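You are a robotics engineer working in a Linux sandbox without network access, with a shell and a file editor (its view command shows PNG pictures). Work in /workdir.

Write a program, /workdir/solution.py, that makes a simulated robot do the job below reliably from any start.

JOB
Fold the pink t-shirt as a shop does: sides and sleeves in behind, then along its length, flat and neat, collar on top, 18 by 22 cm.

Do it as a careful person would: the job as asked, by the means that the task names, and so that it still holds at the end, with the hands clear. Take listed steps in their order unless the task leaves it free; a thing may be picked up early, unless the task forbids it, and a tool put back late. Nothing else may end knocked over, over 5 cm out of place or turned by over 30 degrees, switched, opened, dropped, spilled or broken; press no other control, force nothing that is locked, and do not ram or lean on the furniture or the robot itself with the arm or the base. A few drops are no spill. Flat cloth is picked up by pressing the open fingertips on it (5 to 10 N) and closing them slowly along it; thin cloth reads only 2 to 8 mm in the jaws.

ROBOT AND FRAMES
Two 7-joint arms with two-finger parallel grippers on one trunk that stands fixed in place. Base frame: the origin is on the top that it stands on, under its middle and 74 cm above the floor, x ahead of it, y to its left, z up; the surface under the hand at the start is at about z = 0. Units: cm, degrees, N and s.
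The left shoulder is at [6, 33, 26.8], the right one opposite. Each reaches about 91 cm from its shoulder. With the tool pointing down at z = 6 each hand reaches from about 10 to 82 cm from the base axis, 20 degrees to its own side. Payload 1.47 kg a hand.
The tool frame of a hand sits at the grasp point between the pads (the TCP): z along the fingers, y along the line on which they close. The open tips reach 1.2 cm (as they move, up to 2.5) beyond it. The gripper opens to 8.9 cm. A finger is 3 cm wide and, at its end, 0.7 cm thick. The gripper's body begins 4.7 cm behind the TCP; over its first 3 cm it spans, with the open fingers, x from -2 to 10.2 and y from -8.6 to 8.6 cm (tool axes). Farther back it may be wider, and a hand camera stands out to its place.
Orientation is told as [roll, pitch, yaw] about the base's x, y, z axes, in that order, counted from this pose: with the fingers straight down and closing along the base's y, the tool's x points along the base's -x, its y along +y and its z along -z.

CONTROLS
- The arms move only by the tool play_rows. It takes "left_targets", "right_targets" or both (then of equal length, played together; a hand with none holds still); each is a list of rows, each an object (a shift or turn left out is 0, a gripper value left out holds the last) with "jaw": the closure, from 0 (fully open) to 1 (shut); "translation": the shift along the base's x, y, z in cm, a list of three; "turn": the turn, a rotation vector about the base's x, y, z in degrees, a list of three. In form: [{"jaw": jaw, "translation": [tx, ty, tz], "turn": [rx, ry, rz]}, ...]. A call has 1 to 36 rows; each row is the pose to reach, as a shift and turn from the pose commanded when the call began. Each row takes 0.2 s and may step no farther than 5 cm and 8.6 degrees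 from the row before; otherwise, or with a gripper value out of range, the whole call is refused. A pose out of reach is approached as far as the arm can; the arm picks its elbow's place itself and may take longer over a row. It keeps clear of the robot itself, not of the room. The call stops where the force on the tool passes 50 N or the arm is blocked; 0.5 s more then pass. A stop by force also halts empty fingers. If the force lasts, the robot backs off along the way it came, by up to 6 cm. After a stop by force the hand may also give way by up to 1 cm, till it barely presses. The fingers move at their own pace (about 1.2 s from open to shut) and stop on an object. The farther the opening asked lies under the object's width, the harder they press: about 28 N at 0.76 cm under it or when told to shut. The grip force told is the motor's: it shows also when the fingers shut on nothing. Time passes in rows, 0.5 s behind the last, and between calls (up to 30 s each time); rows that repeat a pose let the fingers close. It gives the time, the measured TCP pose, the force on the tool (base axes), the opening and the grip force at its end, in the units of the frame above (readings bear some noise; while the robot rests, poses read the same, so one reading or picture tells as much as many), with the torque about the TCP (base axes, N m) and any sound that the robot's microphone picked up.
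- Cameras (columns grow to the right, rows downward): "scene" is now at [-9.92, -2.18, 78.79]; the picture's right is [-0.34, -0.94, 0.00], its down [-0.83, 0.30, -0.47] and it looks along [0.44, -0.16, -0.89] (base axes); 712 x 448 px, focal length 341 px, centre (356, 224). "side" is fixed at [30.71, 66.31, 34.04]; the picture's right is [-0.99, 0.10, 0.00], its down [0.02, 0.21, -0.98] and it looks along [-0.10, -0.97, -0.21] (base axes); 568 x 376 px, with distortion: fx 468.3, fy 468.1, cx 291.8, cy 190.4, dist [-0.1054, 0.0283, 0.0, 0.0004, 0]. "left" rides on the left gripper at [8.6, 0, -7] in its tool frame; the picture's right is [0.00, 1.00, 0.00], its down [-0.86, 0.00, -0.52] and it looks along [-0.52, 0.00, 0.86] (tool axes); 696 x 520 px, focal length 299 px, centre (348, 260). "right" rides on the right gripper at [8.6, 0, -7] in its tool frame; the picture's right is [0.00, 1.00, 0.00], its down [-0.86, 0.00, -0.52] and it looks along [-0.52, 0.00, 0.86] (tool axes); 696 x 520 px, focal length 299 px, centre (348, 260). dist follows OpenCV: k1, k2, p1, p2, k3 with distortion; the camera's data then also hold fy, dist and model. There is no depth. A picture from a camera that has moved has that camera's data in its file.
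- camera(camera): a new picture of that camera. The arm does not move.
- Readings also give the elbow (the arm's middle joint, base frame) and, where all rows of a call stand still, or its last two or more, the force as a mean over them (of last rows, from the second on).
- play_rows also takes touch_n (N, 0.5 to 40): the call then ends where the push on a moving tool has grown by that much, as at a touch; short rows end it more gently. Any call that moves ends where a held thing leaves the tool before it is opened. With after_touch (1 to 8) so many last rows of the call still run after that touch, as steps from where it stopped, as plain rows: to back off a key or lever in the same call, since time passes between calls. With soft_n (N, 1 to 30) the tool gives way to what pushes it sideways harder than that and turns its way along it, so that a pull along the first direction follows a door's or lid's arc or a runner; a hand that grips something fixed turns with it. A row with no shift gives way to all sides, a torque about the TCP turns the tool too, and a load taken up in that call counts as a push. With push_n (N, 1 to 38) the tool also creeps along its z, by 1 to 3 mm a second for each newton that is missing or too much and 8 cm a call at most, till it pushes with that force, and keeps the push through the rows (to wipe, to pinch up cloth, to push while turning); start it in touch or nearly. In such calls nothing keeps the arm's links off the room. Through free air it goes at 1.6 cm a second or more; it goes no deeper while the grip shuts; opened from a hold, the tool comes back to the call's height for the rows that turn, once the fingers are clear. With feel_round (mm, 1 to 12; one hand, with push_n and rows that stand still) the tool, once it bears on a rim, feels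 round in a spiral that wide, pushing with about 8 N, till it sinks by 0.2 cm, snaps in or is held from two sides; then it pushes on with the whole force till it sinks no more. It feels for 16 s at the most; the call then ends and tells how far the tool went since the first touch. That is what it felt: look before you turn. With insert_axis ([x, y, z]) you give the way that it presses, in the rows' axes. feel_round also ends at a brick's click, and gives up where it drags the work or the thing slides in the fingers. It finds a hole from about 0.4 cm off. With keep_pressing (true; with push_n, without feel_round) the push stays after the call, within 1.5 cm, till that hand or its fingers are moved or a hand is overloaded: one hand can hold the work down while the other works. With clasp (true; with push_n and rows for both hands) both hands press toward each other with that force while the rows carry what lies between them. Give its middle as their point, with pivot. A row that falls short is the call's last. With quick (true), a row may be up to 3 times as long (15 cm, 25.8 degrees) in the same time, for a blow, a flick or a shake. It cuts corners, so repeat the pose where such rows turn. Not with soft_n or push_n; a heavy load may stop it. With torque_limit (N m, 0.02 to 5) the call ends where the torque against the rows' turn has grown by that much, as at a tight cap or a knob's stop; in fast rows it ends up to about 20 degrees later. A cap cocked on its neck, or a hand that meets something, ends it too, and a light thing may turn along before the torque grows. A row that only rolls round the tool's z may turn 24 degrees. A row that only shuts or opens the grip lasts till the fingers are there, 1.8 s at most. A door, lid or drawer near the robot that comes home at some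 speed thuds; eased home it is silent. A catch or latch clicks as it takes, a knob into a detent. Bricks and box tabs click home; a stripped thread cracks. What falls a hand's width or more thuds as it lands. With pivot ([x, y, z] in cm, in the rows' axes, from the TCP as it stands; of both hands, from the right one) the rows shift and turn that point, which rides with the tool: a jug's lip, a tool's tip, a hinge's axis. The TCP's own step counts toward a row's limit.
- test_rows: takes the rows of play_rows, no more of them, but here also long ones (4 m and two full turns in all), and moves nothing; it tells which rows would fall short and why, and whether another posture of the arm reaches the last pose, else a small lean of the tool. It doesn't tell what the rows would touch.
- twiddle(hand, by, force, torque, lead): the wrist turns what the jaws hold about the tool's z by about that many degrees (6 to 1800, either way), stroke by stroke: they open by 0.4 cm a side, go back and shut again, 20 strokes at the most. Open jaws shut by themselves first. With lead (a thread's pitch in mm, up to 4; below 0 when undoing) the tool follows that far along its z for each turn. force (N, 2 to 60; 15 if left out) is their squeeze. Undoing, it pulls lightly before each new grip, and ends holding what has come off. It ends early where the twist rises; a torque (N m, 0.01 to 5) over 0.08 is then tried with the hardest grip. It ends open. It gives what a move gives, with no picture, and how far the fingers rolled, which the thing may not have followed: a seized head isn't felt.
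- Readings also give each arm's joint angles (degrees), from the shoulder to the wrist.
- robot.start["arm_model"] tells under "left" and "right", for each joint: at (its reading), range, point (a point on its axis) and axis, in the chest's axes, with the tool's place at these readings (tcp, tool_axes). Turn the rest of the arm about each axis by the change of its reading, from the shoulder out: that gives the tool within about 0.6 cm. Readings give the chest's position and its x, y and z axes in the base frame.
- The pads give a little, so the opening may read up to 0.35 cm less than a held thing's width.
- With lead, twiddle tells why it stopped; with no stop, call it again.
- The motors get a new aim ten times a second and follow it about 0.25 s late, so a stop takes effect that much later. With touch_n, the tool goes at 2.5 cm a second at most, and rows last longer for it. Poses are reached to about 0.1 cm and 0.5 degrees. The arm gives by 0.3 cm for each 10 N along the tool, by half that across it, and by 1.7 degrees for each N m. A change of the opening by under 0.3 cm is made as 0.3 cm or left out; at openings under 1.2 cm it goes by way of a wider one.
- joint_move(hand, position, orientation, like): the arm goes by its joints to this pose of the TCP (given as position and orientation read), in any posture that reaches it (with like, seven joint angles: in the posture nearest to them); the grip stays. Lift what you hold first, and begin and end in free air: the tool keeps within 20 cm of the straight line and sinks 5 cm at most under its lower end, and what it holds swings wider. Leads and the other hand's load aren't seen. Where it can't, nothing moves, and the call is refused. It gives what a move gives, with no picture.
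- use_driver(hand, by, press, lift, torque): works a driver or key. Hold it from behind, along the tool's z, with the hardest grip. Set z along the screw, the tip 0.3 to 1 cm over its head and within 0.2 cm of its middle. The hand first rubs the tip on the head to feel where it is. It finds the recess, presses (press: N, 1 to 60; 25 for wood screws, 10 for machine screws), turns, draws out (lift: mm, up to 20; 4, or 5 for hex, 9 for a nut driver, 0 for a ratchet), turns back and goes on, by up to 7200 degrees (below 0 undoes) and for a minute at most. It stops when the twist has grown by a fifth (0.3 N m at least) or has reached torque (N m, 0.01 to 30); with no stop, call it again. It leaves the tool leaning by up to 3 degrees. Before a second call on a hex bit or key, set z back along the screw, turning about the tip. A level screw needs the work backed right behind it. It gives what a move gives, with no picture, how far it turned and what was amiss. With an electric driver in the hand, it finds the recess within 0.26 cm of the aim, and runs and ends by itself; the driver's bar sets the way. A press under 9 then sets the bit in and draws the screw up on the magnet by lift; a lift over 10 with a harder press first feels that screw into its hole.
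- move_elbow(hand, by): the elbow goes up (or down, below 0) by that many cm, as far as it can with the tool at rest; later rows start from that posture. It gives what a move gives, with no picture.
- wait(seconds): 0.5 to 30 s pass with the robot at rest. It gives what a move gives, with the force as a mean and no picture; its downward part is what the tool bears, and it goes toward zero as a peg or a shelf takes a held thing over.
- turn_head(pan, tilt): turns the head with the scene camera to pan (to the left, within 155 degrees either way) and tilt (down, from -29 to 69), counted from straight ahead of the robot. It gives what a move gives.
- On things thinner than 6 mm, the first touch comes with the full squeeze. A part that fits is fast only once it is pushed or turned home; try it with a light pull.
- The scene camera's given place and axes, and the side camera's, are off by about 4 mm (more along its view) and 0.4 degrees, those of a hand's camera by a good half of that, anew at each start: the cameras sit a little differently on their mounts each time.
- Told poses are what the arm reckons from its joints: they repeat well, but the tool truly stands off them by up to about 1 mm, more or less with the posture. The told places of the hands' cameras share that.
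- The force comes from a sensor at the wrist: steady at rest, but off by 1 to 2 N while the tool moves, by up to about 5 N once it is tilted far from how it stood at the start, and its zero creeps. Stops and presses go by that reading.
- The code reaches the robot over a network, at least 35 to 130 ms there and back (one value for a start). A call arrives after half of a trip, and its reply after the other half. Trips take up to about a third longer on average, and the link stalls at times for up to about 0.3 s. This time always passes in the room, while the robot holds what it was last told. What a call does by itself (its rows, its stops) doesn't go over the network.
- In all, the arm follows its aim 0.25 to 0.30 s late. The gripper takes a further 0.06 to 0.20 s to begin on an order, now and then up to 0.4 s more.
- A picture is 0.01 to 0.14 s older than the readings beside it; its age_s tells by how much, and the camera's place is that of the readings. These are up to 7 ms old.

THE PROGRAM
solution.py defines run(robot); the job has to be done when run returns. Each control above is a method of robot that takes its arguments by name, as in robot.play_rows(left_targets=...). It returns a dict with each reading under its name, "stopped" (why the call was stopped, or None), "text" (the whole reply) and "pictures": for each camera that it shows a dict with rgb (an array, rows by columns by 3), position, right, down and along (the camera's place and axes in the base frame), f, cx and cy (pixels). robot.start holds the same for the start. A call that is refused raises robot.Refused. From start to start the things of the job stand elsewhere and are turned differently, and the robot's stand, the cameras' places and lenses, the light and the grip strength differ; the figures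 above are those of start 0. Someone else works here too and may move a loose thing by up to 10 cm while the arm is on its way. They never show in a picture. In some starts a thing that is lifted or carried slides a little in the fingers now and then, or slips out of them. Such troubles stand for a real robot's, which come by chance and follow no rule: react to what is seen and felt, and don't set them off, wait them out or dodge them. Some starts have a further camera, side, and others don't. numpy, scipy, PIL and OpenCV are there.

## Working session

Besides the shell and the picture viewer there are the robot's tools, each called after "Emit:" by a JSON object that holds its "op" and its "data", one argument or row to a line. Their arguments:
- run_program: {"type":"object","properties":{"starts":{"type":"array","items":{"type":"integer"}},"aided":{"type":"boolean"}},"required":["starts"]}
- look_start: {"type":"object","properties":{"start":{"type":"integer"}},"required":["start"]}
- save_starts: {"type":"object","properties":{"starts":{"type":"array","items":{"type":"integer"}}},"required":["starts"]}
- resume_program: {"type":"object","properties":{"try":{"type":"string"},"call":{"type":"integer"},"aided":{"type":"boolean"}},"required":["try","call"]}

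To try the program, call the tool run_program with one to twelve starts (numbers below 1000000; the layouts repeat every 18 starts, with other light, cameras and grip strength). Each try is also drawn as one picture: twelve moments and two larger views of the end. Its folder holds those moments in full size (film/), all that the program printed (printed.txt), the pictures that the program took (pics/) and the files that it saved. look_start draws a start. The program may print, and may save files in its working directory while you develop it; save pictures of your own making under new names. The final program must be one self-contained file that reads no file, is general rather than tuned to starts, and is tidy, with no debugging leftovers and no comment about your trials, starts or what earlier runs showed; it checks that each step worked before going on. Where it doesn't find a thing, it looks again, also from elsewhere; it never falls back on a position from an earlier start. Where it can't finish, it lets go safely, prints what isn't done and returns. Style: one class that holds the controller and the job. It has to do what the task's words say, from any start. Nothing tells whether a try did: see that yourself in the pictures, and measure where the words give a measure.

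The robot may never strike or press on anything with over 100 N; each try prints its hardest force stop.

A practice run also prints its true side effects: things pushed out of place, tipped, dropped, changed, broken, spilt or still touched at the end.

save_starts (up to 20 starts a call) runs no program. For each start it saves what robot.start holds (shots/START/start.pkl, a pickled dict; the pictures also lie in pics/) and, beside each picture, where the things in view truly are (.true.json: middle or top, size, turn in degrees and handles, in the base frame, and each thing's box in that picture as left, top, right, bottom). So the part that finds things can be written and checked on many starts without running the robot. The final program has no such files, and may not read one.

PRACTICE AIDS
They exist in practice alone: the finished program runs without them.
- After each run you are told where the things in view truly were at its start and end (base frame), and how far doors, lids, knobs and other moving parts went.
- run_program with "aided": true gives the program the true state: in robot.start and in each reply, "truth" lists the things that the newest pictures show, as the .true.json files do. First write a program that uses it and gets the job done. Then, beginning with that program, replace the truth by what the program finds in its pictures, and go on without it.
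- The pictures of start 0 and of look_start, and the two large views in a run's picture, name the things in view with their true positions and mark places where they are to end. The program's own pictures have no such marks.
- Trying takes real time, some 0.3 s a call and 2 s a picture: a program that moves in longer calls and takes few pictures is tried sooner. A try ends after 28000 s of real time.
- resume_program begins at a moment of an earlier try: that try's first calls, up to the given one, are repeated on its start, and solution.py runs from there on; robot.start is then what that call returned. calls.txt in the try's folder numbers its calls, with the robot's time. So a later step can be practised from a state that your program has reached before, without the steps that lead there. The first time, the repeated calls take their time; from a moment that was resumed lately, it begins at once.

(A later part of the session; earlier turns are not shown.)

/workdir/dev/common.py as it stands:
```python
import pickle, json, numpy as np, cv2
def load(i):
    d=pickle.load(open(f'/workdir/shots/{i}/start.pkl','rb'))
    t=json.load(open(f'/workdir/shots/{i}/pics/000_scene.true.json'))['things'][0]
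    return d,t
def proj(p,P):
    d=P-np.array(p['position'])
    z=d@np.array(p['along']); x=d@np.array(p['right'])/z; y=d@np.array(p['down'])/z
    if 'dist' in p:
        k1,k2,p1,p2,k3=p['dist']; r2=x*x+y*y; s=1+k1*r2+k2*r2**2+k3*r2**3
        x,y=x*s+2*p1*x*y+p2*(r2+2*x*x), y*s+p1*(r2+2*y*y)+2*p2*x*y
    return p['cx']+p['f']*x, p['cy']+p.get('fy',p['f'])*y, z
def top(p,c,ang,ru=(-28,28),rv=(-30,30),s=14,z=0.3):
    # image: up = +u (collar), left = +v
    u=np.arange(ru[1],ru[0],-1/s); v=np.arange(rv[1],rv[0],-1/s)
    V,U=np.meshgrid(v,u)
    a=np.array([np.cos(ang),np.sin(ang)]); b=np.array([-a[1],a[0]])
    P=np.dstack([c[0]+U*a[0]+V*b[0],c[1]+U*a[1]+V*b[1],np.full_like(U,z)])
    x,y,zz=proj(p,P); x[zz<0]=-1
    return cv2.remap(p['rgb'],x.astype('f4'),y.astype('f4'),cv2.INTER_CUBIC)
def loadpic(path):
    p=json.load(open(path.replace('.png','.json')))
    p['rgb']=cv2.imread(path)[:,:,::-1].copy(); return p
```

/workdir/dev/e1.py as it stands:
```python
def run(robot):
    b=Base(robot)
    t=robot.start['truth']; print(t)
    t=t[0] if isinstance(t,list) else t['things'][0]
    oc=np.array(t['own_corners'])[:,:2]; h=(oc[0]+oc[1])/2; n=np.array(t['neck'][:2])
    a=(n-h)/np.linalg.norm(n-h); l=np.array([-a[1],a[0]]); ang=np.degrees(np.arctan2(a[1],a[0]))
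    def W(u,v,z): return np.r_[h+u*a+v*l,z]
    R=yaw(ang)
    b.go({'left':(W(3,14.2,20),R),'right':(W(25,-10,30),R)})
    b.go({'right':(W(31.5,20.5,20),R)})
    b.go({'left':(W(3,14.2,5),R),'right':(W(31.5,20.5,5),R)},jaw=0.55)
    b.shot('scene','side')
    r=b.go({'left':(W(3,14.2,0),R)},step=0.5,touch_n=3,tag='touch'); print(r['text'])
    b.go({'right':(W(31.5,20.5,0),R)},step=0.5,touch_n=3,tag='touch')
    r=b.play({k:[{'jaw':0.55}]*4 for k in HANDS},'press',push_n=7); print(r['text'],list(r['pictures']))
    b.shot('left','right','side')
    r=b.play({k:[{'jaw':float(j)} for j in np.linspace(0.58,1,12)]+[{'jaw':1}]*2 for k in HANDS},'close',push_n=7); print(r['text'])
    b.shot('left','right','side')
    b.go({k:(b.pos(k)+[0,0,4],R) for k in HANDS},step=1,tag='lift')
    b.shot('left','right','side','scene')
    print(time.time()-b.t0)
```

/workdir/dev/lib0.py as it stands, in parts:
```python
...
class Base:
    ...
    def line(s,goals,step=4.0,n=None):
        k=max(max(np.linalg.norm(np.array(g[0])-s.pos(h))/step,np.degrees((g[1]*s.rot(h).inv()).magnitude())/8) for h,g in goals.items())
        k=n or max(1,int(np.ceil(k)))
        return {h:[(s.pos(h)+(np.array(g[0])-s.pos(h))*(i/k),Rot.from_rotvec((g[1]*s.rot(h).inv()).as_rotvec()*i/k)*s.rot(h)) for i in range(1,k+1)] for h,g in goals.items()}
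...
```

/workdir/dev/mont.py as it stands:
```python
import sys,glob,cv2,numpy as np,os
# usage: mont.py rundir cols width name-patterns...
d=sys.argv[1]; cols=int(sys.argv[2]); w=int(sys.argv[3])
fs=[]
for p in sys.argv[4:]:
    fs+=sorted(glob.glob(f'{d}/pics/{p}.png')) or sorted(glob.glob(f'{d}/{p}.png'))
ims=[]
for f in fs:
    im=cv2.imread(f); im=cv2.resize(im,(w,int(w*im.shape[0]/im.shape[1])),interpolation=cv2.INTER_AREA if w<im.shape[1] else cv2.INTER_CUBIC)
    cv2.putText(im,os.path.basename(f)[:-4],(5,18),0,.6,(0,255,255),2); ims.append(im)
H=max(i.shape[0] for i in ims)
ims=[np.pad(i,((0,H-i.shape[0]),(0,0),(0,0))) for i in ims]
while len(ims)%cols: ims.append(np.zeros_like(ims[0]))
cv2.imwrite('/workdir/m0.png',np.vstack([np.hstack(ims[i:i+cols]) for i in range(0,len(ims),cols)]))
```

View /workdir/m0.png

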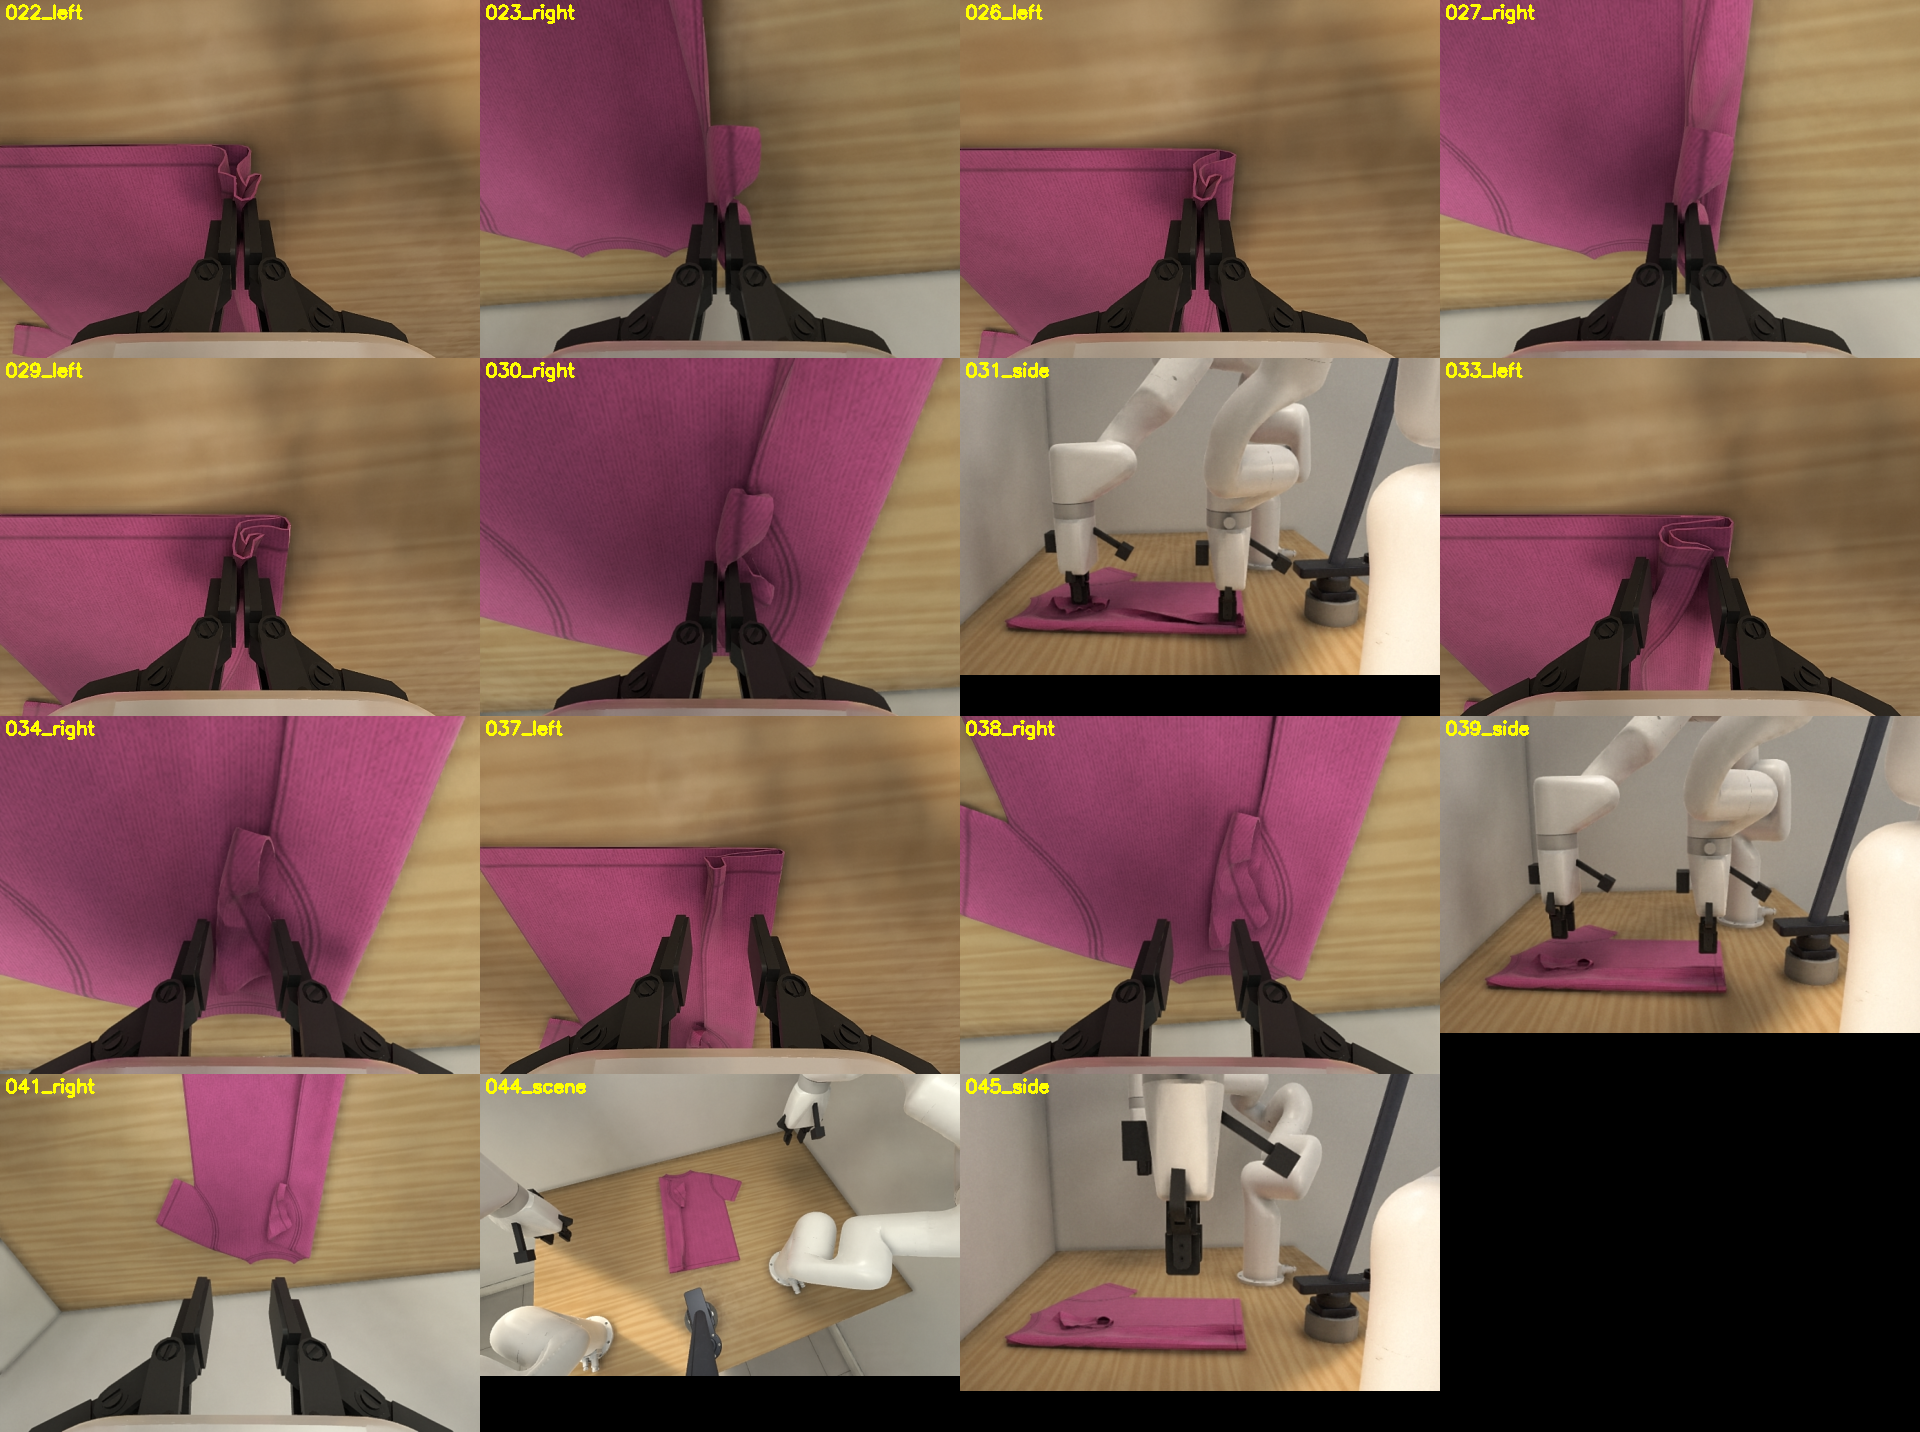

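```bash
cd /workdir/dev; cat > a.py <<'E'
from common import *
ims=[]
for i in range(18):
    d,t=load(i)
    im=top(d['pictures']['scene'],(0,0),0,(-20,95),(-75,75),s=2.6,z=0)[:,:,::-1].copy()
    for x in range(0,91,10): cv2.line(im,(0,int((95-x)*2.6)),(400 if x==70 else 12,int((95-x)*2.6)),(255,255,0)); cv2.putText(im,str(x),(14,int((95-x)*2.6)+4),0,.35,(0,0,255))
    cv2.putText(im,str(i),(350,20),0,.7,(0,0,255),2)
    ims.append(im)
ims+= [ims[0]*0]*2
cv2.imwrite('/workdir/m1.png',np.vstack([np.hstack(ims[i*5:i*5+5]) for i in range(4)]))
E
python3 a.py
```

```text
(no output)
```

View /workdir/m1.png

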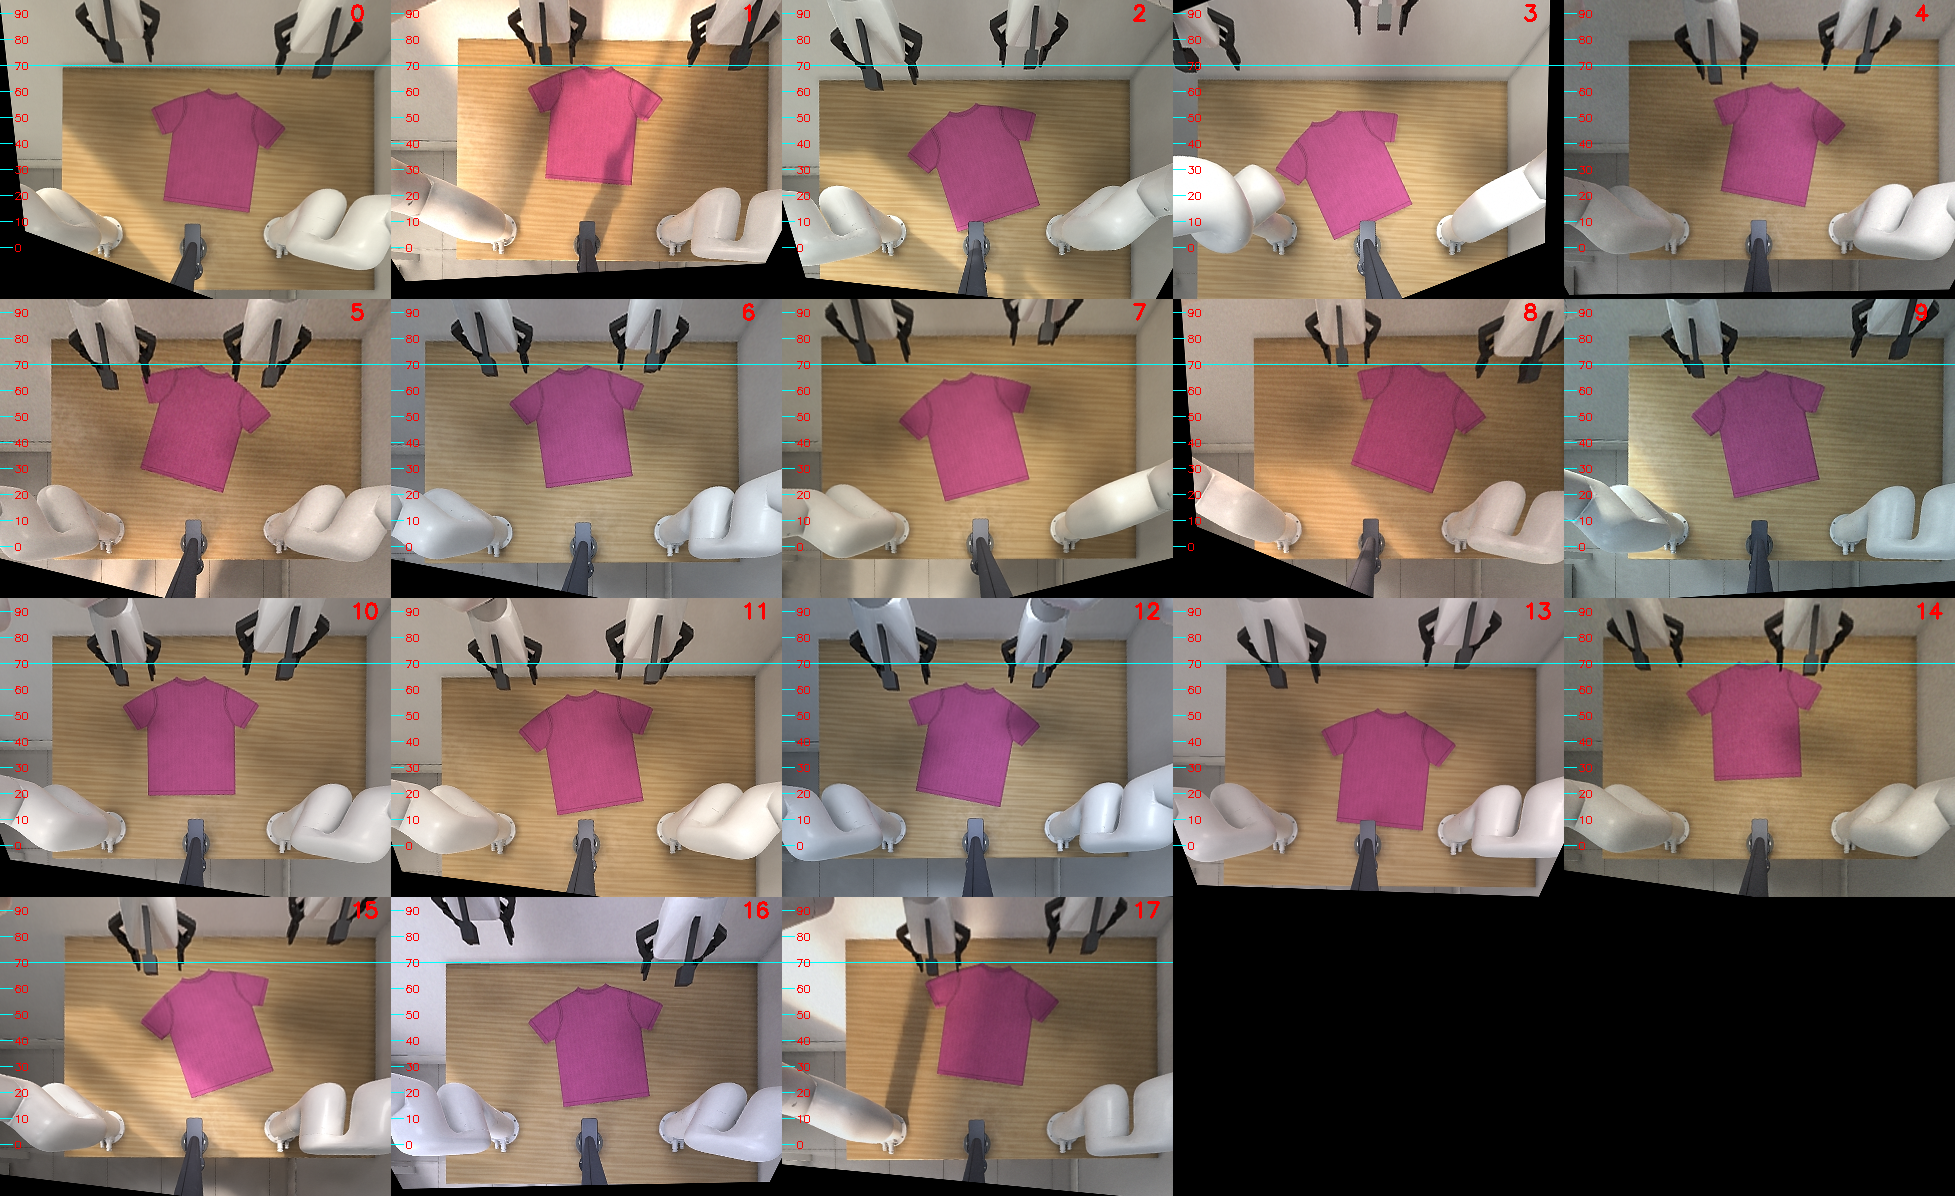

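```bash
cd /workdir; cat > dev/lib1.py <<'E'
import numpy as np, cv2, time
from scipy.spatial.transform import Rotation as Rot
HANDS=('left','right'); SIGN={'left':1,'right':-1}
TIP=2.45
def rz(a): return Rot.from_euler('z',a,degrees=True)
def rax(ax,a): return Rot.from_rotvec(np.asarray(ax,float)/np.linalg.norm(ax)*a,degrees=True)
def jaw(w): return float(np.clip(1-w/8.88,0,1))
class Fr:
    def __init__(s,o,ang):
        s.o=np.array([o[0],o[1],0.]); s.ang=ang; s.R=rz(ang); s.u=s.R.apply([1,0,0]); s.v=s.R.apply([0,1,0])
    def __call__(s,u,v,z=0): return s.o+s.R.apply([u,v,z])
    def inv(s,p): return s.R.inv().apply(np.array(p,float)-s.o)
class Base:
    def __init__(s,robot):
        s.r=robot; s.st=robot.start; s.t0=time.time(); s.truth=(robot.start.get('truth') or [None])[0]
    def pos(s,h): return np.array(s.st[h+'_position'],float)
    def rot(s,h): return Rot.from_euler('xyz',s.st[h+'_orientation'],degrees=True)
    def tip(s,h): return s.pos(h)+s.rot(h).apply([0,0,-TIP])
    def rep(s,tag):
        st=s.st
        print(f"[{tag}] t={st['clock']} real={time.time()-s.t0:.0f} stop={st['stopped']}")
        for h in HANDS:
            print('   ',h[0],np.round(s.tip(h),2),st[h+'_orientation'],'F',st[h+'_ft_force'],'gap',st[h+'_finger_gap'],'g',st[h+'_grasp_force'],'q',np.round(st[h+'_joint angles']).astype(int).tolist())
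        extra=[l for l in st['text'].split('\n') if ':' not in l or l.startswith(('row','sound','note','left hand','right hand'))]
        if extra: print('    >>',extra)
    def play(s,rows,tag='',**kw):
        s.st=s.r.play_rows(**{h+'_targets':v for h,v in rows.items()},**kw)
        s.rep(tag); return s.st
    def rows(s,paths):
        out={}
        for h,path in paths.items():
            p0,r0=s.pos(h),s.rot(h); out[h]=[]
            for w in path:
                p=np.array(w[0])+w[1].apply([0,0,TIP])
                row={'translation':[float(x) for x in p-p0],'turn':[float(x) for x in (w[1]*r0.inv()).as_rotvec(degrees=True)]}
                if len(w)>2 and w[2] is not None: row['jaw']=jaw(w[2])
                out[h].append(row)
        return out
    def line(s,goals,step=4.0,start=None):
        start=start or {h:(s.tip(h),s.rot(h)) for h in goals}
        k=max(max(np.linalg.norm(np.array(g[0])-start[h][0])/step,np.degrees((g[1]*start[h][1].inv()).magnitude())/8) for h,g in goals.items())
        k=max(1,int(np.ceil(k)))
        return {h:[(start[h][0]+(np.array(g[0])-start[h][0])*(i/k),Rot.from_rotvec((g[1]*start[h][1].inv()).as_rotvec()*i/k)*start[h][1],g[2] if len(g)>2 else None) for i in range(1,k+1)] for h,g in goals.items()}
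    def go(s,*goals,step=4.0,tag='go',**kw):
        path={h:[] for h in goals[0]}; start=None
        for g in goals:
            p=s.line(g,step,start); start={h:p[h][-1] for h in p}
            for h in p: path[h]+=p[h]
        return s.follow(path,tag,**kw)
    def follow(s,path,tag='path',**kw):
        n=len(next(iter(path.values())))
        for i in range(0,n,36): r=s.play(s.rows({h:p[i:i+36] for h,p in path.items()}),tag,**kw)
        return r
    def shot(s,*cams):
        for c in cams:
            r=s.r.camera(camera=c)
            if r.get('truth'): s.truth=r['truth'][0]
        if s.truth: print('   truth',{k:v for k,v in s.truth.items() if k!='name'})
        return r
    def home(s):
        for h in HANDS:
            s.st=s.r.joint_move(hand=h,position=[34,SIGN[h]*34,28],orientation=[0,0,180],like=[0,-30,0,135,0,75,0]); s.rep('home')
    def park(s):
        s.go({h:(np.r_[s.tip(h)[:2],max(s.tip(h)[2],14)],s.rot(h)) for h in HANDS},{h:([34,SIGN[h]*34,25],rz(180)) for h in HANDS},tag='park')
    def pinch(s,spots,force=7):
        # spots: hand -> (inner pad point, outward unit, rotation, width)
        s.go({h:(p+o*w/2+[0,0,0.7],R,w) for h,(p,o,R,w) in spots.items()},step=2,tag='down')
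        s.play({h:[{}]*5 for h in spots},'press',push_n=force)
        n=7; rows={}
        for h,(p,o,R,w) in spots.items():
            rows[h]=[{'jaw':jaw(w*(1-i/n)),'translation':[float(x) for x in -o*min(w*i/n,w-0.4)/2]} for i in range(1,n+1)]
            rows[h]+=[rows[h][-1]]*2
        s.play(rows,'close',push_n=force)
E
cat > dev/e3.py <<'E'
def side(b,f,sg,hh,sh,cuff,tilt=40):
    R=rz(f.ang+180); w=2.6; F=9.1
    out=f.v*sg
    hem=(f(2.0,sg*14.3),out,R,w)
    if cuff:
        o=f.R.apply([-0.5,sg*0.866,0]); sl=(f(30.8,sg*23.6)-o*2.4,o,rz(sg*30)*R,w)
    else: sl=(f(33.4,sg*22.6),out,R,w)
    spots={hh:hem,sh:sl}
    b.go({h:(p+o*w/2+[0,0,12],r,w) for h,(p,o,r,w) in spots.items()},{h:(p+o*w/2+[0,0,4],r,w) for h,(p,o,r,w) in spots.items()},tag='hover')
    b.shot('left','right')
    b.pinch(spots)
    b.shot('left','right')
    path={}; N=20
    for h,(p,o,r,w) in spots.items():
        u,v,_=f.inv(p); rad=abs(v)-F; path[h]=[]
        ridge=np.cross(o,[0,0,1])
        for i in range(1,N+1):
            s=i/N; ph=np.pi*s
            q=f(u,sg*(F+rad*np.cos(ph)),0.3+0.72*rad*np.sin(ph)+1.3*s)
            rr=rax(f.u*sg,180*s)*rax(ridge,-(180-tilt)*s)*r
            path[h].append((q,rr))
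    b.follow({h:p[:10] for h,p in path.items()},'arc1'); b.shot('left','right','side')
    b.follow({h:p[10:] for h,p in path.items()},'arc2'); b.shot('left','right','side')
    b.follow({h:[(p[-1][0]+[0,0,0.4],p[-1][1],2.0)]*3 for h,p in path.items()},'open'); b.shot('left','right')
    b.go({h:(p[-1][0]+p[-1][1].apply([0,0,1])*[5,5,0]+[0,0,1.2],p[-1][1]) for h,p in path.items()},step=1.0,tag='back'); b.shot('left','right')
    b.park(); b.shot('scene','side')
def frame(t):
    oc=np.array(t['own_corners'])[:,:2]; h=(oc[0]+oc[1])/2; n=np.array(t['neck'][:2])
    return Fr(h,np.degrees(np.arctan2(*(n-h)[::-1])))
def run(robot):
    b=Base(robot); f=frame(b.truth)
    b.home()
    side(b,f,1,'left','right',False)
    side(b,f,-1,'left','right',True)
E
cat dev/lib1.py dev/e3.py > solution.py
```

```text
(no output)
```

Emit:
{"op": "run_program", "data": {
  "starts": [10],
  "aided": true
}}

```text
start 10: the program crashed; ended at 19 s after 11 calls; force stops 0; side effects: none; picture: runs/005_start10/film.png
truly, at the start (base frame, cm): pink t-shirt middle [42.1, 2.0, 0.2], its own corners (two of the hem, then the upper outer ends) [[19.2, -14.9, 0.2], [18.8, 18.4, 0.2], [53.3, 27.4, 0.3], [53.8, -23.0, 0.2]], the middle of its top edge [62.4, 2.3, 0.2], 100% lying open
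truly, at the end (base frame, cm): pink t-shirt middle [42.1, 2.0, 0.2], its own corners (two of the hem, then the upper outer ends) [[19.2, -14.9, 0.2], [18.8, 18.4, 0.2], [53.3, 27.4, 0.3], [53.8, -23.0, 0.2]], the middle of its top edge [62.4, 2.3, 0.2], 100% lying open
4, 0.2], [53.3, 27.4, 0.3], [53.8, -23.0, 0.2]], 'lies_open': 1.0, 'neck': [62.4, 2.3, 0.2]}
[down] t=14.2 real=10 stop=None
    l [21.4  18.11  9.35] [0.0, -0.4, -179.2] F [-0.1, 0.1, 0.1] gap 2.55 g 0.0 q [25, -51, 22, 173, 21, 58, 29]
    r [51.02 22.8  10.27] [-0.3, -0.1, -179.2] F [0.0, -0.2, -0.1] gap 2.65 g 0.1 q [48, 72, 18, 21, -17, 88, 53]
    >> ['right hand out of reach, approached as far as the arm can: row 2 (row 2: the arm is stretched; short by 1.0 cm and 0.0 degrees)']
[press] t=16.0 real=10 stop=None
    l [21.31 18.13  7.89] [-0.1, -0.4, -179.3] F [-0.1, 0.2, 0.3] gap 2.55 g 0.1 q [26, -49, 24, 175, 22, 54, 29]
    r [50.93 22.78  8.57] [-0.2, 0.1, -179.1] F [0.1, 0.2, -0.4] gap 2.65 g 0.1 q [50, 78, 18, 11, -17, 91, 52]
[close] t=18.6 real=12 stop=None
    l [21.37 16.99  5.47] [-0.1, 0.0, -179.2] F [-0.1, 0.0, 0.2] gap 0.0 g 20.1 q [27, -40, 27, 176, 25, 44, 30]
    r [51.   21.77  6.18] [-0.4, 0.3, -179.1] F [0.0, -0.1, -0.2] gap 0.0 g 22.2 q [52, 87, 18, -2, -18, 94, 50]
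   truth {'centre': [42.1, 2.0, 0.2], 'corners': [[53.3, 27.4, 0.3], [18.8, 18.4, 0.2], [19.2, -14.9, 0.2], [53.8, -23.0, 0.2]], 'top_z': 0.8, 'own_corners': [[19.2, -14.9, 0.2], [18.8, 18.4, 0.2], [53.3, 27.4, 0.3], [53.8, -23.0, 0.2]], 'lies_open': 1.0, 'neck': [62.4, 2.3, 0.2]}
Traceback (most recent call last):
  File "solution.py", line 106, in run
    side(b,f,1,'left','right',False)
    ~~~~^^^^^^^^^^^^^^^^^^^^^^^^^^^^
  File "solution.py", line 95, in side
    b.follow({h:p[:10] for h,p in path.items()},'arc1'); b.shot('left','right','side')
    ~~~~~~~~^^^^^^^^^^^^^^^^^^^^^^^^^^^^^^^^^^^^^^^^^^^
  File "solution.py", line 52, in follow
    for i in range(0,n,36): r=s.play(s.rows({h:p[i:i+36] for h,p in path.items()}),tag,**kw)
                              ~~~~~~^^^^^^^^^^^^^^^^^^^^^^^^^^^^^^^^^^^^^^^^^^^^^^^^^^^^^^^^
  File "solution.py", line 27, in play
    s.st=s.r.play_rows(**{h+'_targets':v for h,v in rows.items()},**kw)
         ~~~~~~~~~~~~~^^^^^^^^^^^^^^^^^^^^^^^^^^^^^^^^^^^^^^^^^^^^^^^^^
Refused: row 1 steps farther than a row can; nothing moved
```

```bash
cd /workdir; cat runs/005*/printed.txt; ls runs/005*/pics/*.png | xargs -n1 basename | tr '\n' ' '
```

```text
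[home] t=3.8 real=2 stop=None
    l [33.98 33.97 25.5 ] [0.2, 0.2, 179.7] F [-0.2, 0.2, 0.1] gap 8.89 g 0.0 q [-1, -40, -1, 143, 0, 77, -2]
    r [ 35.62 -16.36  31.17] [-0.1, 0.1, 0.1] F [0.0, 0.0, 0.0] gap 8.89 g 0.0 q [63, -30, -25, 124, -12, 84, -138]
[home] t=7.3 real=4 stop=None
    l [33.98 33.97 25.49] [0.2, 0.2, -179.8] F [-0.2, -0.1, 0.1] gap 8.89 g 0.1 q [-1, -40, -1, 143, 0, 77, -2]
    r [ 34.   -34.03  25.53] [0.0, 0.2, 179.9] F [0.0, 0.0, 0.0] gap 8.89 g 0.1 q [-1, -40, -1, 143, -1, 77, -1]
[hover] t=12.3 real=7 stop=None
    l [21.58 18.38 12.89] [0.0, 0.1, -179.7] F [-0.1, 0.2, 0.0] gap 2.55 g 0.0 q [19, -57, 25, 169, 23, 67, 24]
    r [50.87 22.1  12.93] [-0.1, -0.3, -179.1] F [0.0, -0.1, -0.1] gap 2.65 g 0.0 q [47, 69, 22, 22, -20, 90, 54]
    >> ['right hand out of reach, approached as far as the arm can: row 16 (row 16: the arm is stretched; short by 0.5 cm and 0.0 degrees)']
   truth {'centre': [42.1, 2.0, 0.2], 'corners': [[53.3, 27.4, 0.3], [18.8, 18.4, 0.2], [19.2, -14.9, 0.2], [53.8, -23.0, 0.2]], 'top_z': 0.8, 'own_corners': [[19.2, -14.9, 0.2], [18.8, 18.4, 0.2], [53.3, 27.4, 0.3], [53.8, -23.0, 0.2]], 'lies_open': 1.0, 'neck': [62.4, 2.3, 0.2]}
[down] t=14.2 real=10 stop=None
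    l [21.4  18.11  9.35] [0.0, -0.4, -179.2] F [-0.1, 0.1, 0.1] gap 2.55 g 0.0 q [25, -51, 22, 173, 21, 58, 29]
    r [51.02 22.8  10.27] [-0.3, -0.1, -179.2] F [0.0, -0.2, -0.1] gap 2.65 g 0.1 q [48, 72, 18, 21, -17, 88, 53]
    >> ['right hand out of reach, approached as far as the arm can: row 2 (row 2: the arm is stretched; short by 1.0 cm and 0.0 degrees)']
[press] t=16.0 real=10 stop=None
    l [21.31 18.13  7.89] [-0.1, -0.4, -179.3] F [-0.1, 0.2, 0.3] gap 2.55 g 0.1 q [26, -49, 24, 175, 22, 54, 29]
    r [50.93 22.78  8.57] [-0.2, 0.1, -179.1] F [0.1, 0.2, -0.4] gap 2.65 g 0.1 q [50, 78, 18, 11, -17, 91, 52]
[close] t=18.6 real=12 stop=None
    l [21.37 16.99  5.47] [-0.1, 0.0, -179.2] F [-0.1, 0.0, 0.2] gap 0.0 g 20.1 q [27, -40, 27, 176, 25, 44, 30]
    r [51.   21.77  6.18] [-0.4, 0.3, -179.1] F [0.0, -0.1, -0.2] gap 0.0 g 22.2 q [52, 87, 18, -2, -18, 94, 50]
   truth {'centre': [42.1, 2.0, 0.2], 'corners': [[53.3, 27.4, 0.3], [18.8, 18.4, 0.2], [19.2, -14.9, 0.2], [53.8, -23.0, 0.2]], 'top_z': 0.8, 'own_corners': [[19.2, -14.9, 0.2], [18.8, 18.4, 0.2], [53.3, 27.4, 0.3], [53.8, -23.0, 0.2]], 'lies_open': 1.0, 'neck': [62.4, 2.3, 0.2]}
Traceback (most recent call last):
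  File "solution.py", line 106, in run
    side(b,f,1,'left','right',False)
    ~~~~^^^^^^^^^^^^^^^^^^^^^^^^^^^^
  File "solution.py", line 95, in side
    b.follow({h:p[:10] for h,p in path.items()},'arc1'); b.shot('left','right','side')
    ~~~~~~~~^^^^^^^^^^^^^^^^^^^^^^^^^^^^^^^^^^^^^^^^^^^
  File "solution.py", line 52, in follow
    for i in range(0,n,36): r=s.play(s.rows({h:p[i:i+36] for h,p in path.items()}),tag,**kw)
                              ~~~~~~^^^^^^^^^^^^^^^^^^^^^^^^^^^^^^^^^^^^^^^^^^^^^^^^^^^^^^^^
  File "solution.py", line 27, in play
    s.st=s.r.play_rows(**{h+'_targets':v for h,v in rows.items()},**kw)
         ~~~~~~~~~~~~~^^^^^^^^^^^^^^^^^^^^^^^^^^^^^^^^^^^^^^^^^^^^^^^^^
Refused: row 1 steps farther than a row can; nothing moved
000_left.png 000_right.png 000_scene.png 000_side.png 006_left.png 007_right.png 012_left.png 013_right.png 
```

```bash
cd /workdir; sed -i "s/side(b,f,1,'left','right',False)/side(b,f,1,'right','left',False)/" dev/e3.py; cat dev/lib1.py dev/e3.py > solution.py
cat > dev/last.sh <<'E'
#!/bin/bash
d=$(ls -d /workdir/runs/* | tail -1); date; echo $d; cut -c1-${1:-220} $d/printed.txt; ls $d/pics/*.png | xargs -n1 basename | tr '\n' ' '
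E
chmod +x dev/last.sh
```

```text
(no output)
```

Emit:
{"op": "run_program", "data": {
  "starts": [10],
  "aided": true
}}

```text
start 10: the program crashed; ended at 43 s after 36 calls; force stops 0; side effects: none; picture: runs/006_start10/film.png
truly, at the start (base frame, cm): pink t-shirt middle [42.1, 2.0, 0.2], its own corners (two of the hem, then the upper outer ends) [[19.2, -14.9, 0.2], [18.8, 18.4, 0.2], [53.3, 27.4, 0.3], [53.8, -23.0, 0.2]], the middle of its top edge [62.4, 2.3, 0.2], 100% lying open
truly, at the end (base frame, cm): pink t-shirt middle [41.9, -1.0, 0.5], its own corners (two of the hem, then the upper outer ends) [[19.1, -14.7, 0.2], [18.9, 4.1, 1.8], [50.9, -1.5, 2.1], [53.9, -22.7, 0.2]], the middle of its top edge [62.1, 2.8, 0.2], 78% lying open
[-0.3, 0.0, 0.2] gap 2.65 g 0.2 q [22, 69, 70, 60, -70, 116, 76]
    r [25.39 -0.21 10.22] [-34.1, -1.3, 176.6] F [-0.3, 0.1, -0.1] gap 2.6 g 0.1 q [-39, -1, 68, 150, -108, -32, 149]
    >> ['left hand out of reach, approached as far as the arm can: row 2 (row 2: the arm would meet the other arm; short by 0.9 cm and 1.0 degrees)', 'right hand out of reach, approached as far as the arm can: row 2 (row 2: the arm would meet the other arm; short by 1.0 cm and 1.0 degrees)']
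[press] t=39.8 real=173 stop=None
    l [46.64 -4.52  8.15] [-32.6, -0.1, -179.3] F [-0.1, 0.4, 0.1] gap 2.65 g 0.0 q [19, 69, 70, 64, -69, 115, 77]
    r [25.4   0.36  9.35] [-34.2, -1.4, 176.7] F [0.0, 0.1, -0.4] gap 2.6 g 0.1 q [-38, 4, 68, 150, -110, -26, 149]
[close] t=42.2 real=175 stop=None
    l [46.6  -2.21  6.23] [-32.6, 0.0, -179.4] F [-0.1, 0.3, 0.2] gap 0.0 g 22.2 q [13, 68, 70, 72, -69, 111, 79]
    r [25.89  2.24  8.05] [-34.3, -1.6, 176.7] F [-0.1, 0.1, -0.3] gap 0.0 g 21.6 q [-28, 14, 62, 146, -115, -18, 154]
   truth {'centre': [41.9, -1.0, 0.5], 'corners': [[61.6, 10.9, 0.7], [18.6, 10.0, 1.4], [19.1, -14.7, 0.2], [53.9, -22.7, 0.2]], 'top_z': 3.9, 'own_corners': [[19.1, -14.7, 0.2], [18.9, 4.1, 1.8], [50.9, -1.5, 2.1], [53.9, -22.7, 0.2]], 'lies_open': 0.78, 'neck': [62.1, 2.8, 0.2]}
Traceback (most recent call last):
  File "solution.py", line 107, in run
    side(b,f,-1,'left','right',True)
    ~~~~^^^^^^^^^^^^^^^^^^^^^^^^^^^^
  File "solution.py", line 95, in side
    b.follow({h:p[:10] for h,p in path.items()},'arc1'); b.shot('left','right','side')
    ~~~~~~~~^^^^^^^^^^^^^^^^^^^^^^^^^^^^^^^^^^^^^^^^^^^
  File "solution.py", line 52, in follow
    for i in range(0,n,36): r=s.play(s.rows({h:p[i:i+36] for h,p in path.items()}),tag,**kw)
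                              ~~~~~~^^^^^^^^^^^^^^^^^^^^^^^^^^^^^^^^^^^^^^^^^^^^^^^^^^^^^^^^
  File "solution.py", line 27, in play
    s.st=s.r.play_rows(**{h+'_targets':v for h,v in rows.items()},**kw)
         ~~~~~~~~~~~~~^^^^^^^^^^^^^^^^^^^^^^^^^^^^^^^^^^^^^^^^^^^^^^^^^
Refused: row 1 steps farther than a row can; nothing moved
```

```bash
/workdir/dev/last.sh | grep -v truth
```

```text
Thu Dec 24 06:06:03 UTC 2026
/workdir/runs/006_start10
[home] t=3.8 real=2 stop=None
    l [34.   34.   25.54] [0.0, -0.1, -180.0] F [-0.1, 0.3, 0.0] gap 8.89 g 0.0 q [-1, -40, -1, 142, -1, 77, -1]
    r [ 35.62 -16.36  31.17] [-0.1, 0.1, 0.0] F [-0.1, 0.0, 0.0] gap 8.89 g 0.0 q [63, -30, -25, 124, -12, 84, -138]
[home] t=7.3 real=4 stop=None
    l [34.01 33.99 25.55] [0.0, -0.1, 179.9] F [-0.1, 0.2, 0.1] gap 8.89 g 0.1 q [-1, -40, -1, 142, -1, 77, -1]
    r [ 34.01 -34.03  25.52] [0.0, 0.1, 179.9] F [0.1, 0.1, -0.1] gap 8.89 g 0.0 q [0, -40, -1, 143, -1, 77, -1]
[hover] t=11.3 real=6 stop=None
    l [52.07 26.1   4.02] [0.0, 0.1, -179.3] F [0.1, 0.2, 0.2] gap 2.55 g 0.0 q [3, 14, 5, 129, -2, 37, 11]
    r [20.75 17.39  4.04] [0.2, -0.1, -179.2] F [0.0, -0.1, 0.1] gap 2.65 g 0.1 q [32, 32, 45, 114, -31, 47, 94]
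[down] t=12.6 real=9 stop=None
    l [52.08 26.07  0.66] [0.0, 0.2, -179.3] F [-0.1, 0.3, 0.2] gap 2.55 g 0.0 q [4, 19, 5, 130, -3, 32, 12]
    r [20.87 17.43  0.66] [-0.3, 0.0, -179.2] F [0.0, -0.2, 0.2] gap 2.65 g 0.1 q [33, 36, 43, 114, -36, 43, 97]
[press] t=14.3 real=16 stop=None
    l [52.27 26.05  0.2 ] [0.0, 0.4, -179.3] F [-1.1, 0.3, 7.5] gap 2.6 g 0.4 q [4, 20, 5, 130, -3, 31, 12]
    r [20.89 17.54  0.22] [-0.3, 0.2, -179.2] F [-0.5, -1.7, 8.3] gap 2.68 g 0.8 q [34, 37, 42, 114, -36, 43, 97]
[close] t=21.6 real=54 stop=None
    l [52.29 25.02  0.2 ] [-0.2, 0.2, -179.3] F [-0.1, 1.5, 7.2] gap 0.23 g 4.8 q [5, 20, 5, 129, -4, 31, 13]
    r [20.89 16.51  0.22] [-0.5, -0.1, -179.1] F [0.1, -0.2, 7.0] gap 0.39 g 27.4 q [32, 35, 43, 116, -36, 42, 96]
[arc1] t=25.3 real=94 stop=None
    l [52.07 11.19 10.25] [-19.6, -0.1, -179.0] F [-0.2, 0.3, 0.2] gap 0.23 g 4.5 q [27, 23, 7, 104, -21, 66, 45]
    r [20.87 10.72  4.32] [-19.8, 0.1, -179.5] F [0.4, -0.4, -0.4] gap 0.31 g 27.9 q [4, 16, 59, 147, -27, 9, 86]
[arc2] t=29.2 real=137 stop=None
    l [52.41 -2.2   1.63] [-40.0, 0.1, -179.2] F [-0.1, 0.5, 0.3] gap 0.23 g 4.6 q [48, 69, 3, 44, -28, 99, 54]
    r [20.88  5.57  1.59] [-39.9, 0.0, -179.3] F [0.1, 0.2, -0.1] gap 0.29 g 27.2 q [8, 26, 42, 165, -21, -35, 62]
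[open] t=30.8 real=155 stop=None
    l [52.53 -2.2   2.  ] [-40.0, 0.1, -179.2] F [0.0, 0.2, -0.1] gap 2.03 g 0.1 q [48, 69, 3, 43, -28, 100, 54]
    r [21.01  5.67  1.96] [-39.9, 0.0, -179.3] F [-0.1, 0.2, -0.4] gap 2.0 g 0.2 q [6, 25, 43, 165, -22, -34, 63]
[back] t=32.4 real=163 stop=None
    l [52.3  -3.71  2.32] [-39.9, -0.2, -179.3] F [0.0, 0.4, 0.2] gap 2.03 g 0.1 q [50, 81, 2, 21, -27, 109, 49]
    r [20.9   3.29  2.55] [-39.9, 0.0, -179.3] F [-0.5, 0.4, -0.3] gap 2.0 g 0.1 q [0, 22, 44, 169, -28, -34, 65]
    >> ['left hand out of reach, approached as far as the arm can: row 3 (row 3: the arm is stretched; short by 1.0 cm and 0.0 degrees)']
[park] t=34.2 real=166 stop=None
    l [52.14 -3.59  9.14] [-39.8, -0.1, -179.6] F [-0.1, 0.4, 0.1] gap 2.03 g 0.1 q [51, 75, -2, 20, -24, 115, 46]
    r [20.97  3.31 10.17] [-40.0, -0.1, -179.2] F [-0.2, 0.2, -0.1] gap 2.0 g 0.1 q [-34, -3, 70, 160, -82, -35, 124]
    >> ['left hand out of reach, approached as far as the arm can: row 2 (row 2: the arm is stretched; short by 1.0 cm and 0.0 degrees)']
[hover] t=35.8 real=168 stop=None
    l [46.99 -5.29  9.7 ] [-33.2, 0.0, -179.5] F [0.0, 0.3, 0.2] gap 2.65 g 0.1 q [51, 50, 2, 62, -21, 95, 57]
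    r [24.97  0.12 10.48] [-35.0, -1.4, 176.8] F [-0.1, 0.1, -0.1] gap 2.6 g 0.1 q [-38, -2, 67, 152, -105, -33, 146]
    >> ['left hand out of reach, approached as far as the arm can: row 2 (row 2: the arm would meet the other arm; short by 1.1 cm and 1.0 degrees)', 'right hand out of reach, approached as far as the arm can: row 2 (row
[down] t=38.1 real=172 stop=stopped in row 2 (left hand): the arm was blocked (arm near the other arm); the commanded pose is now the measured one
    l [46.61 -5.37  9.44] [-32.5, -0.1, -179.3] F [-0.3, 0.0, 0.2] gap 2.65 g 0.2 q [22, 69, 70, 60, -70, 116, 76]
    r [25.39 -0.21 10.22] [-34.1, -1.3, 176.6] F [-0.3, 0.1, -0.1] gap 2.6 g 0.1 q [-39, -1, 68, 150, -108, -32, 149]
    >> ['left hand out of reach, approached as far as the arm can: row 2 (row 2: the arm would meet the other arm; short by 0.9 cm and 1.0 degrees)', 'right hand out of reach, approached as far as the arm can: row 2 (row
[press] t=39.8 real=173 stop=None
    l [46.64 -4.52  8.15] [-32.6, -0.1, -179.3] F [-0.1, 0.4, 0.1] gap 2.65 g 0.0 q [19, 69, 70, 64, -69, 115, 77]
    r [25.4   0.36  9.35] [-34.2, -1.4, 176.7] F [0.0, 0.1, -0.4] gap 2.6 g 0.1 q [-38, 4, 68, 150, -110, -26, 149]
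[close] t=42.2 real=175 stop=None
    l [46.6  -2.21  6.23] [-32.6, 0.0, -179.4] F [-0.1, 0.3, 0.2] gap 0.0 g 22.2 q [13, 68, 70, 72, -69, 111, 79]
    r [25.89  2.24  8.05] [-34.3, -1.6, 176.7] F [-0.1, 0.1, -0.3] gap 0.0 g 21.6 q [-28, 14, 62, 146, -115, -18, 154]
Traceback (most recent call last):
  File "solution.py", line 107, in run
    side(b,f,-1,'left','right',True)
    ~~~~^^^^^^^^^^^^^^^^^^^^^^^^^^^^
  File "solution.py", line 95, in side
    b.follow({h:p[:10] for h,p in path.items()},'arc1'); b.shot('left','right','side')
    ~~~~~~~~^^^^^^^^^^^^^^^^^^^^^^^^^^^^^^^^^^^^^^^^^^^
  File "solution.py", line 52, in follow
    for i in range(0,n,36): r=s.play(s.rows({h:p[i:i+36] for h,p in path.items()}),tag,**kw)
                              ~~~~~~^^^^^^^^^^^^^^^^^^^^^^^^^^^^^^^^^^^^^^^^^^^^^^^^^^^^^^^^
  File "solution.py", line 27, in play
    s.st=s.r.play_rows(**{h+'_targets':v for h,v in rows.items()},**kw)
         ~~~~~~~~~~~~~^^^^^^^^^^^^^^^^^^^^^^^^^^^^^^^^^^^^^^^^^^^^^^^^^
Refused: row 1 steps farther than a row can; nothing moved
000_left.png 000_right.png 000_scene.png 000_side.png 005_left.png 006_right.png 012_left.png 013_right.png 015_left.png 016_right.png 017_side.png 020_left.png 021_right.png 022_side.png 024_left.png 025_right.png 027_left.png 028_right.png 031_scene.png 032_side.png 034_left.png 035_right.png 040_left.png 041_right.png 
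```

```bash
cd /workdir; python3 dev/mont.py runs/006_start10 4 480 '01*' '02*' '03[12]*'
```

```text
(no output)
```

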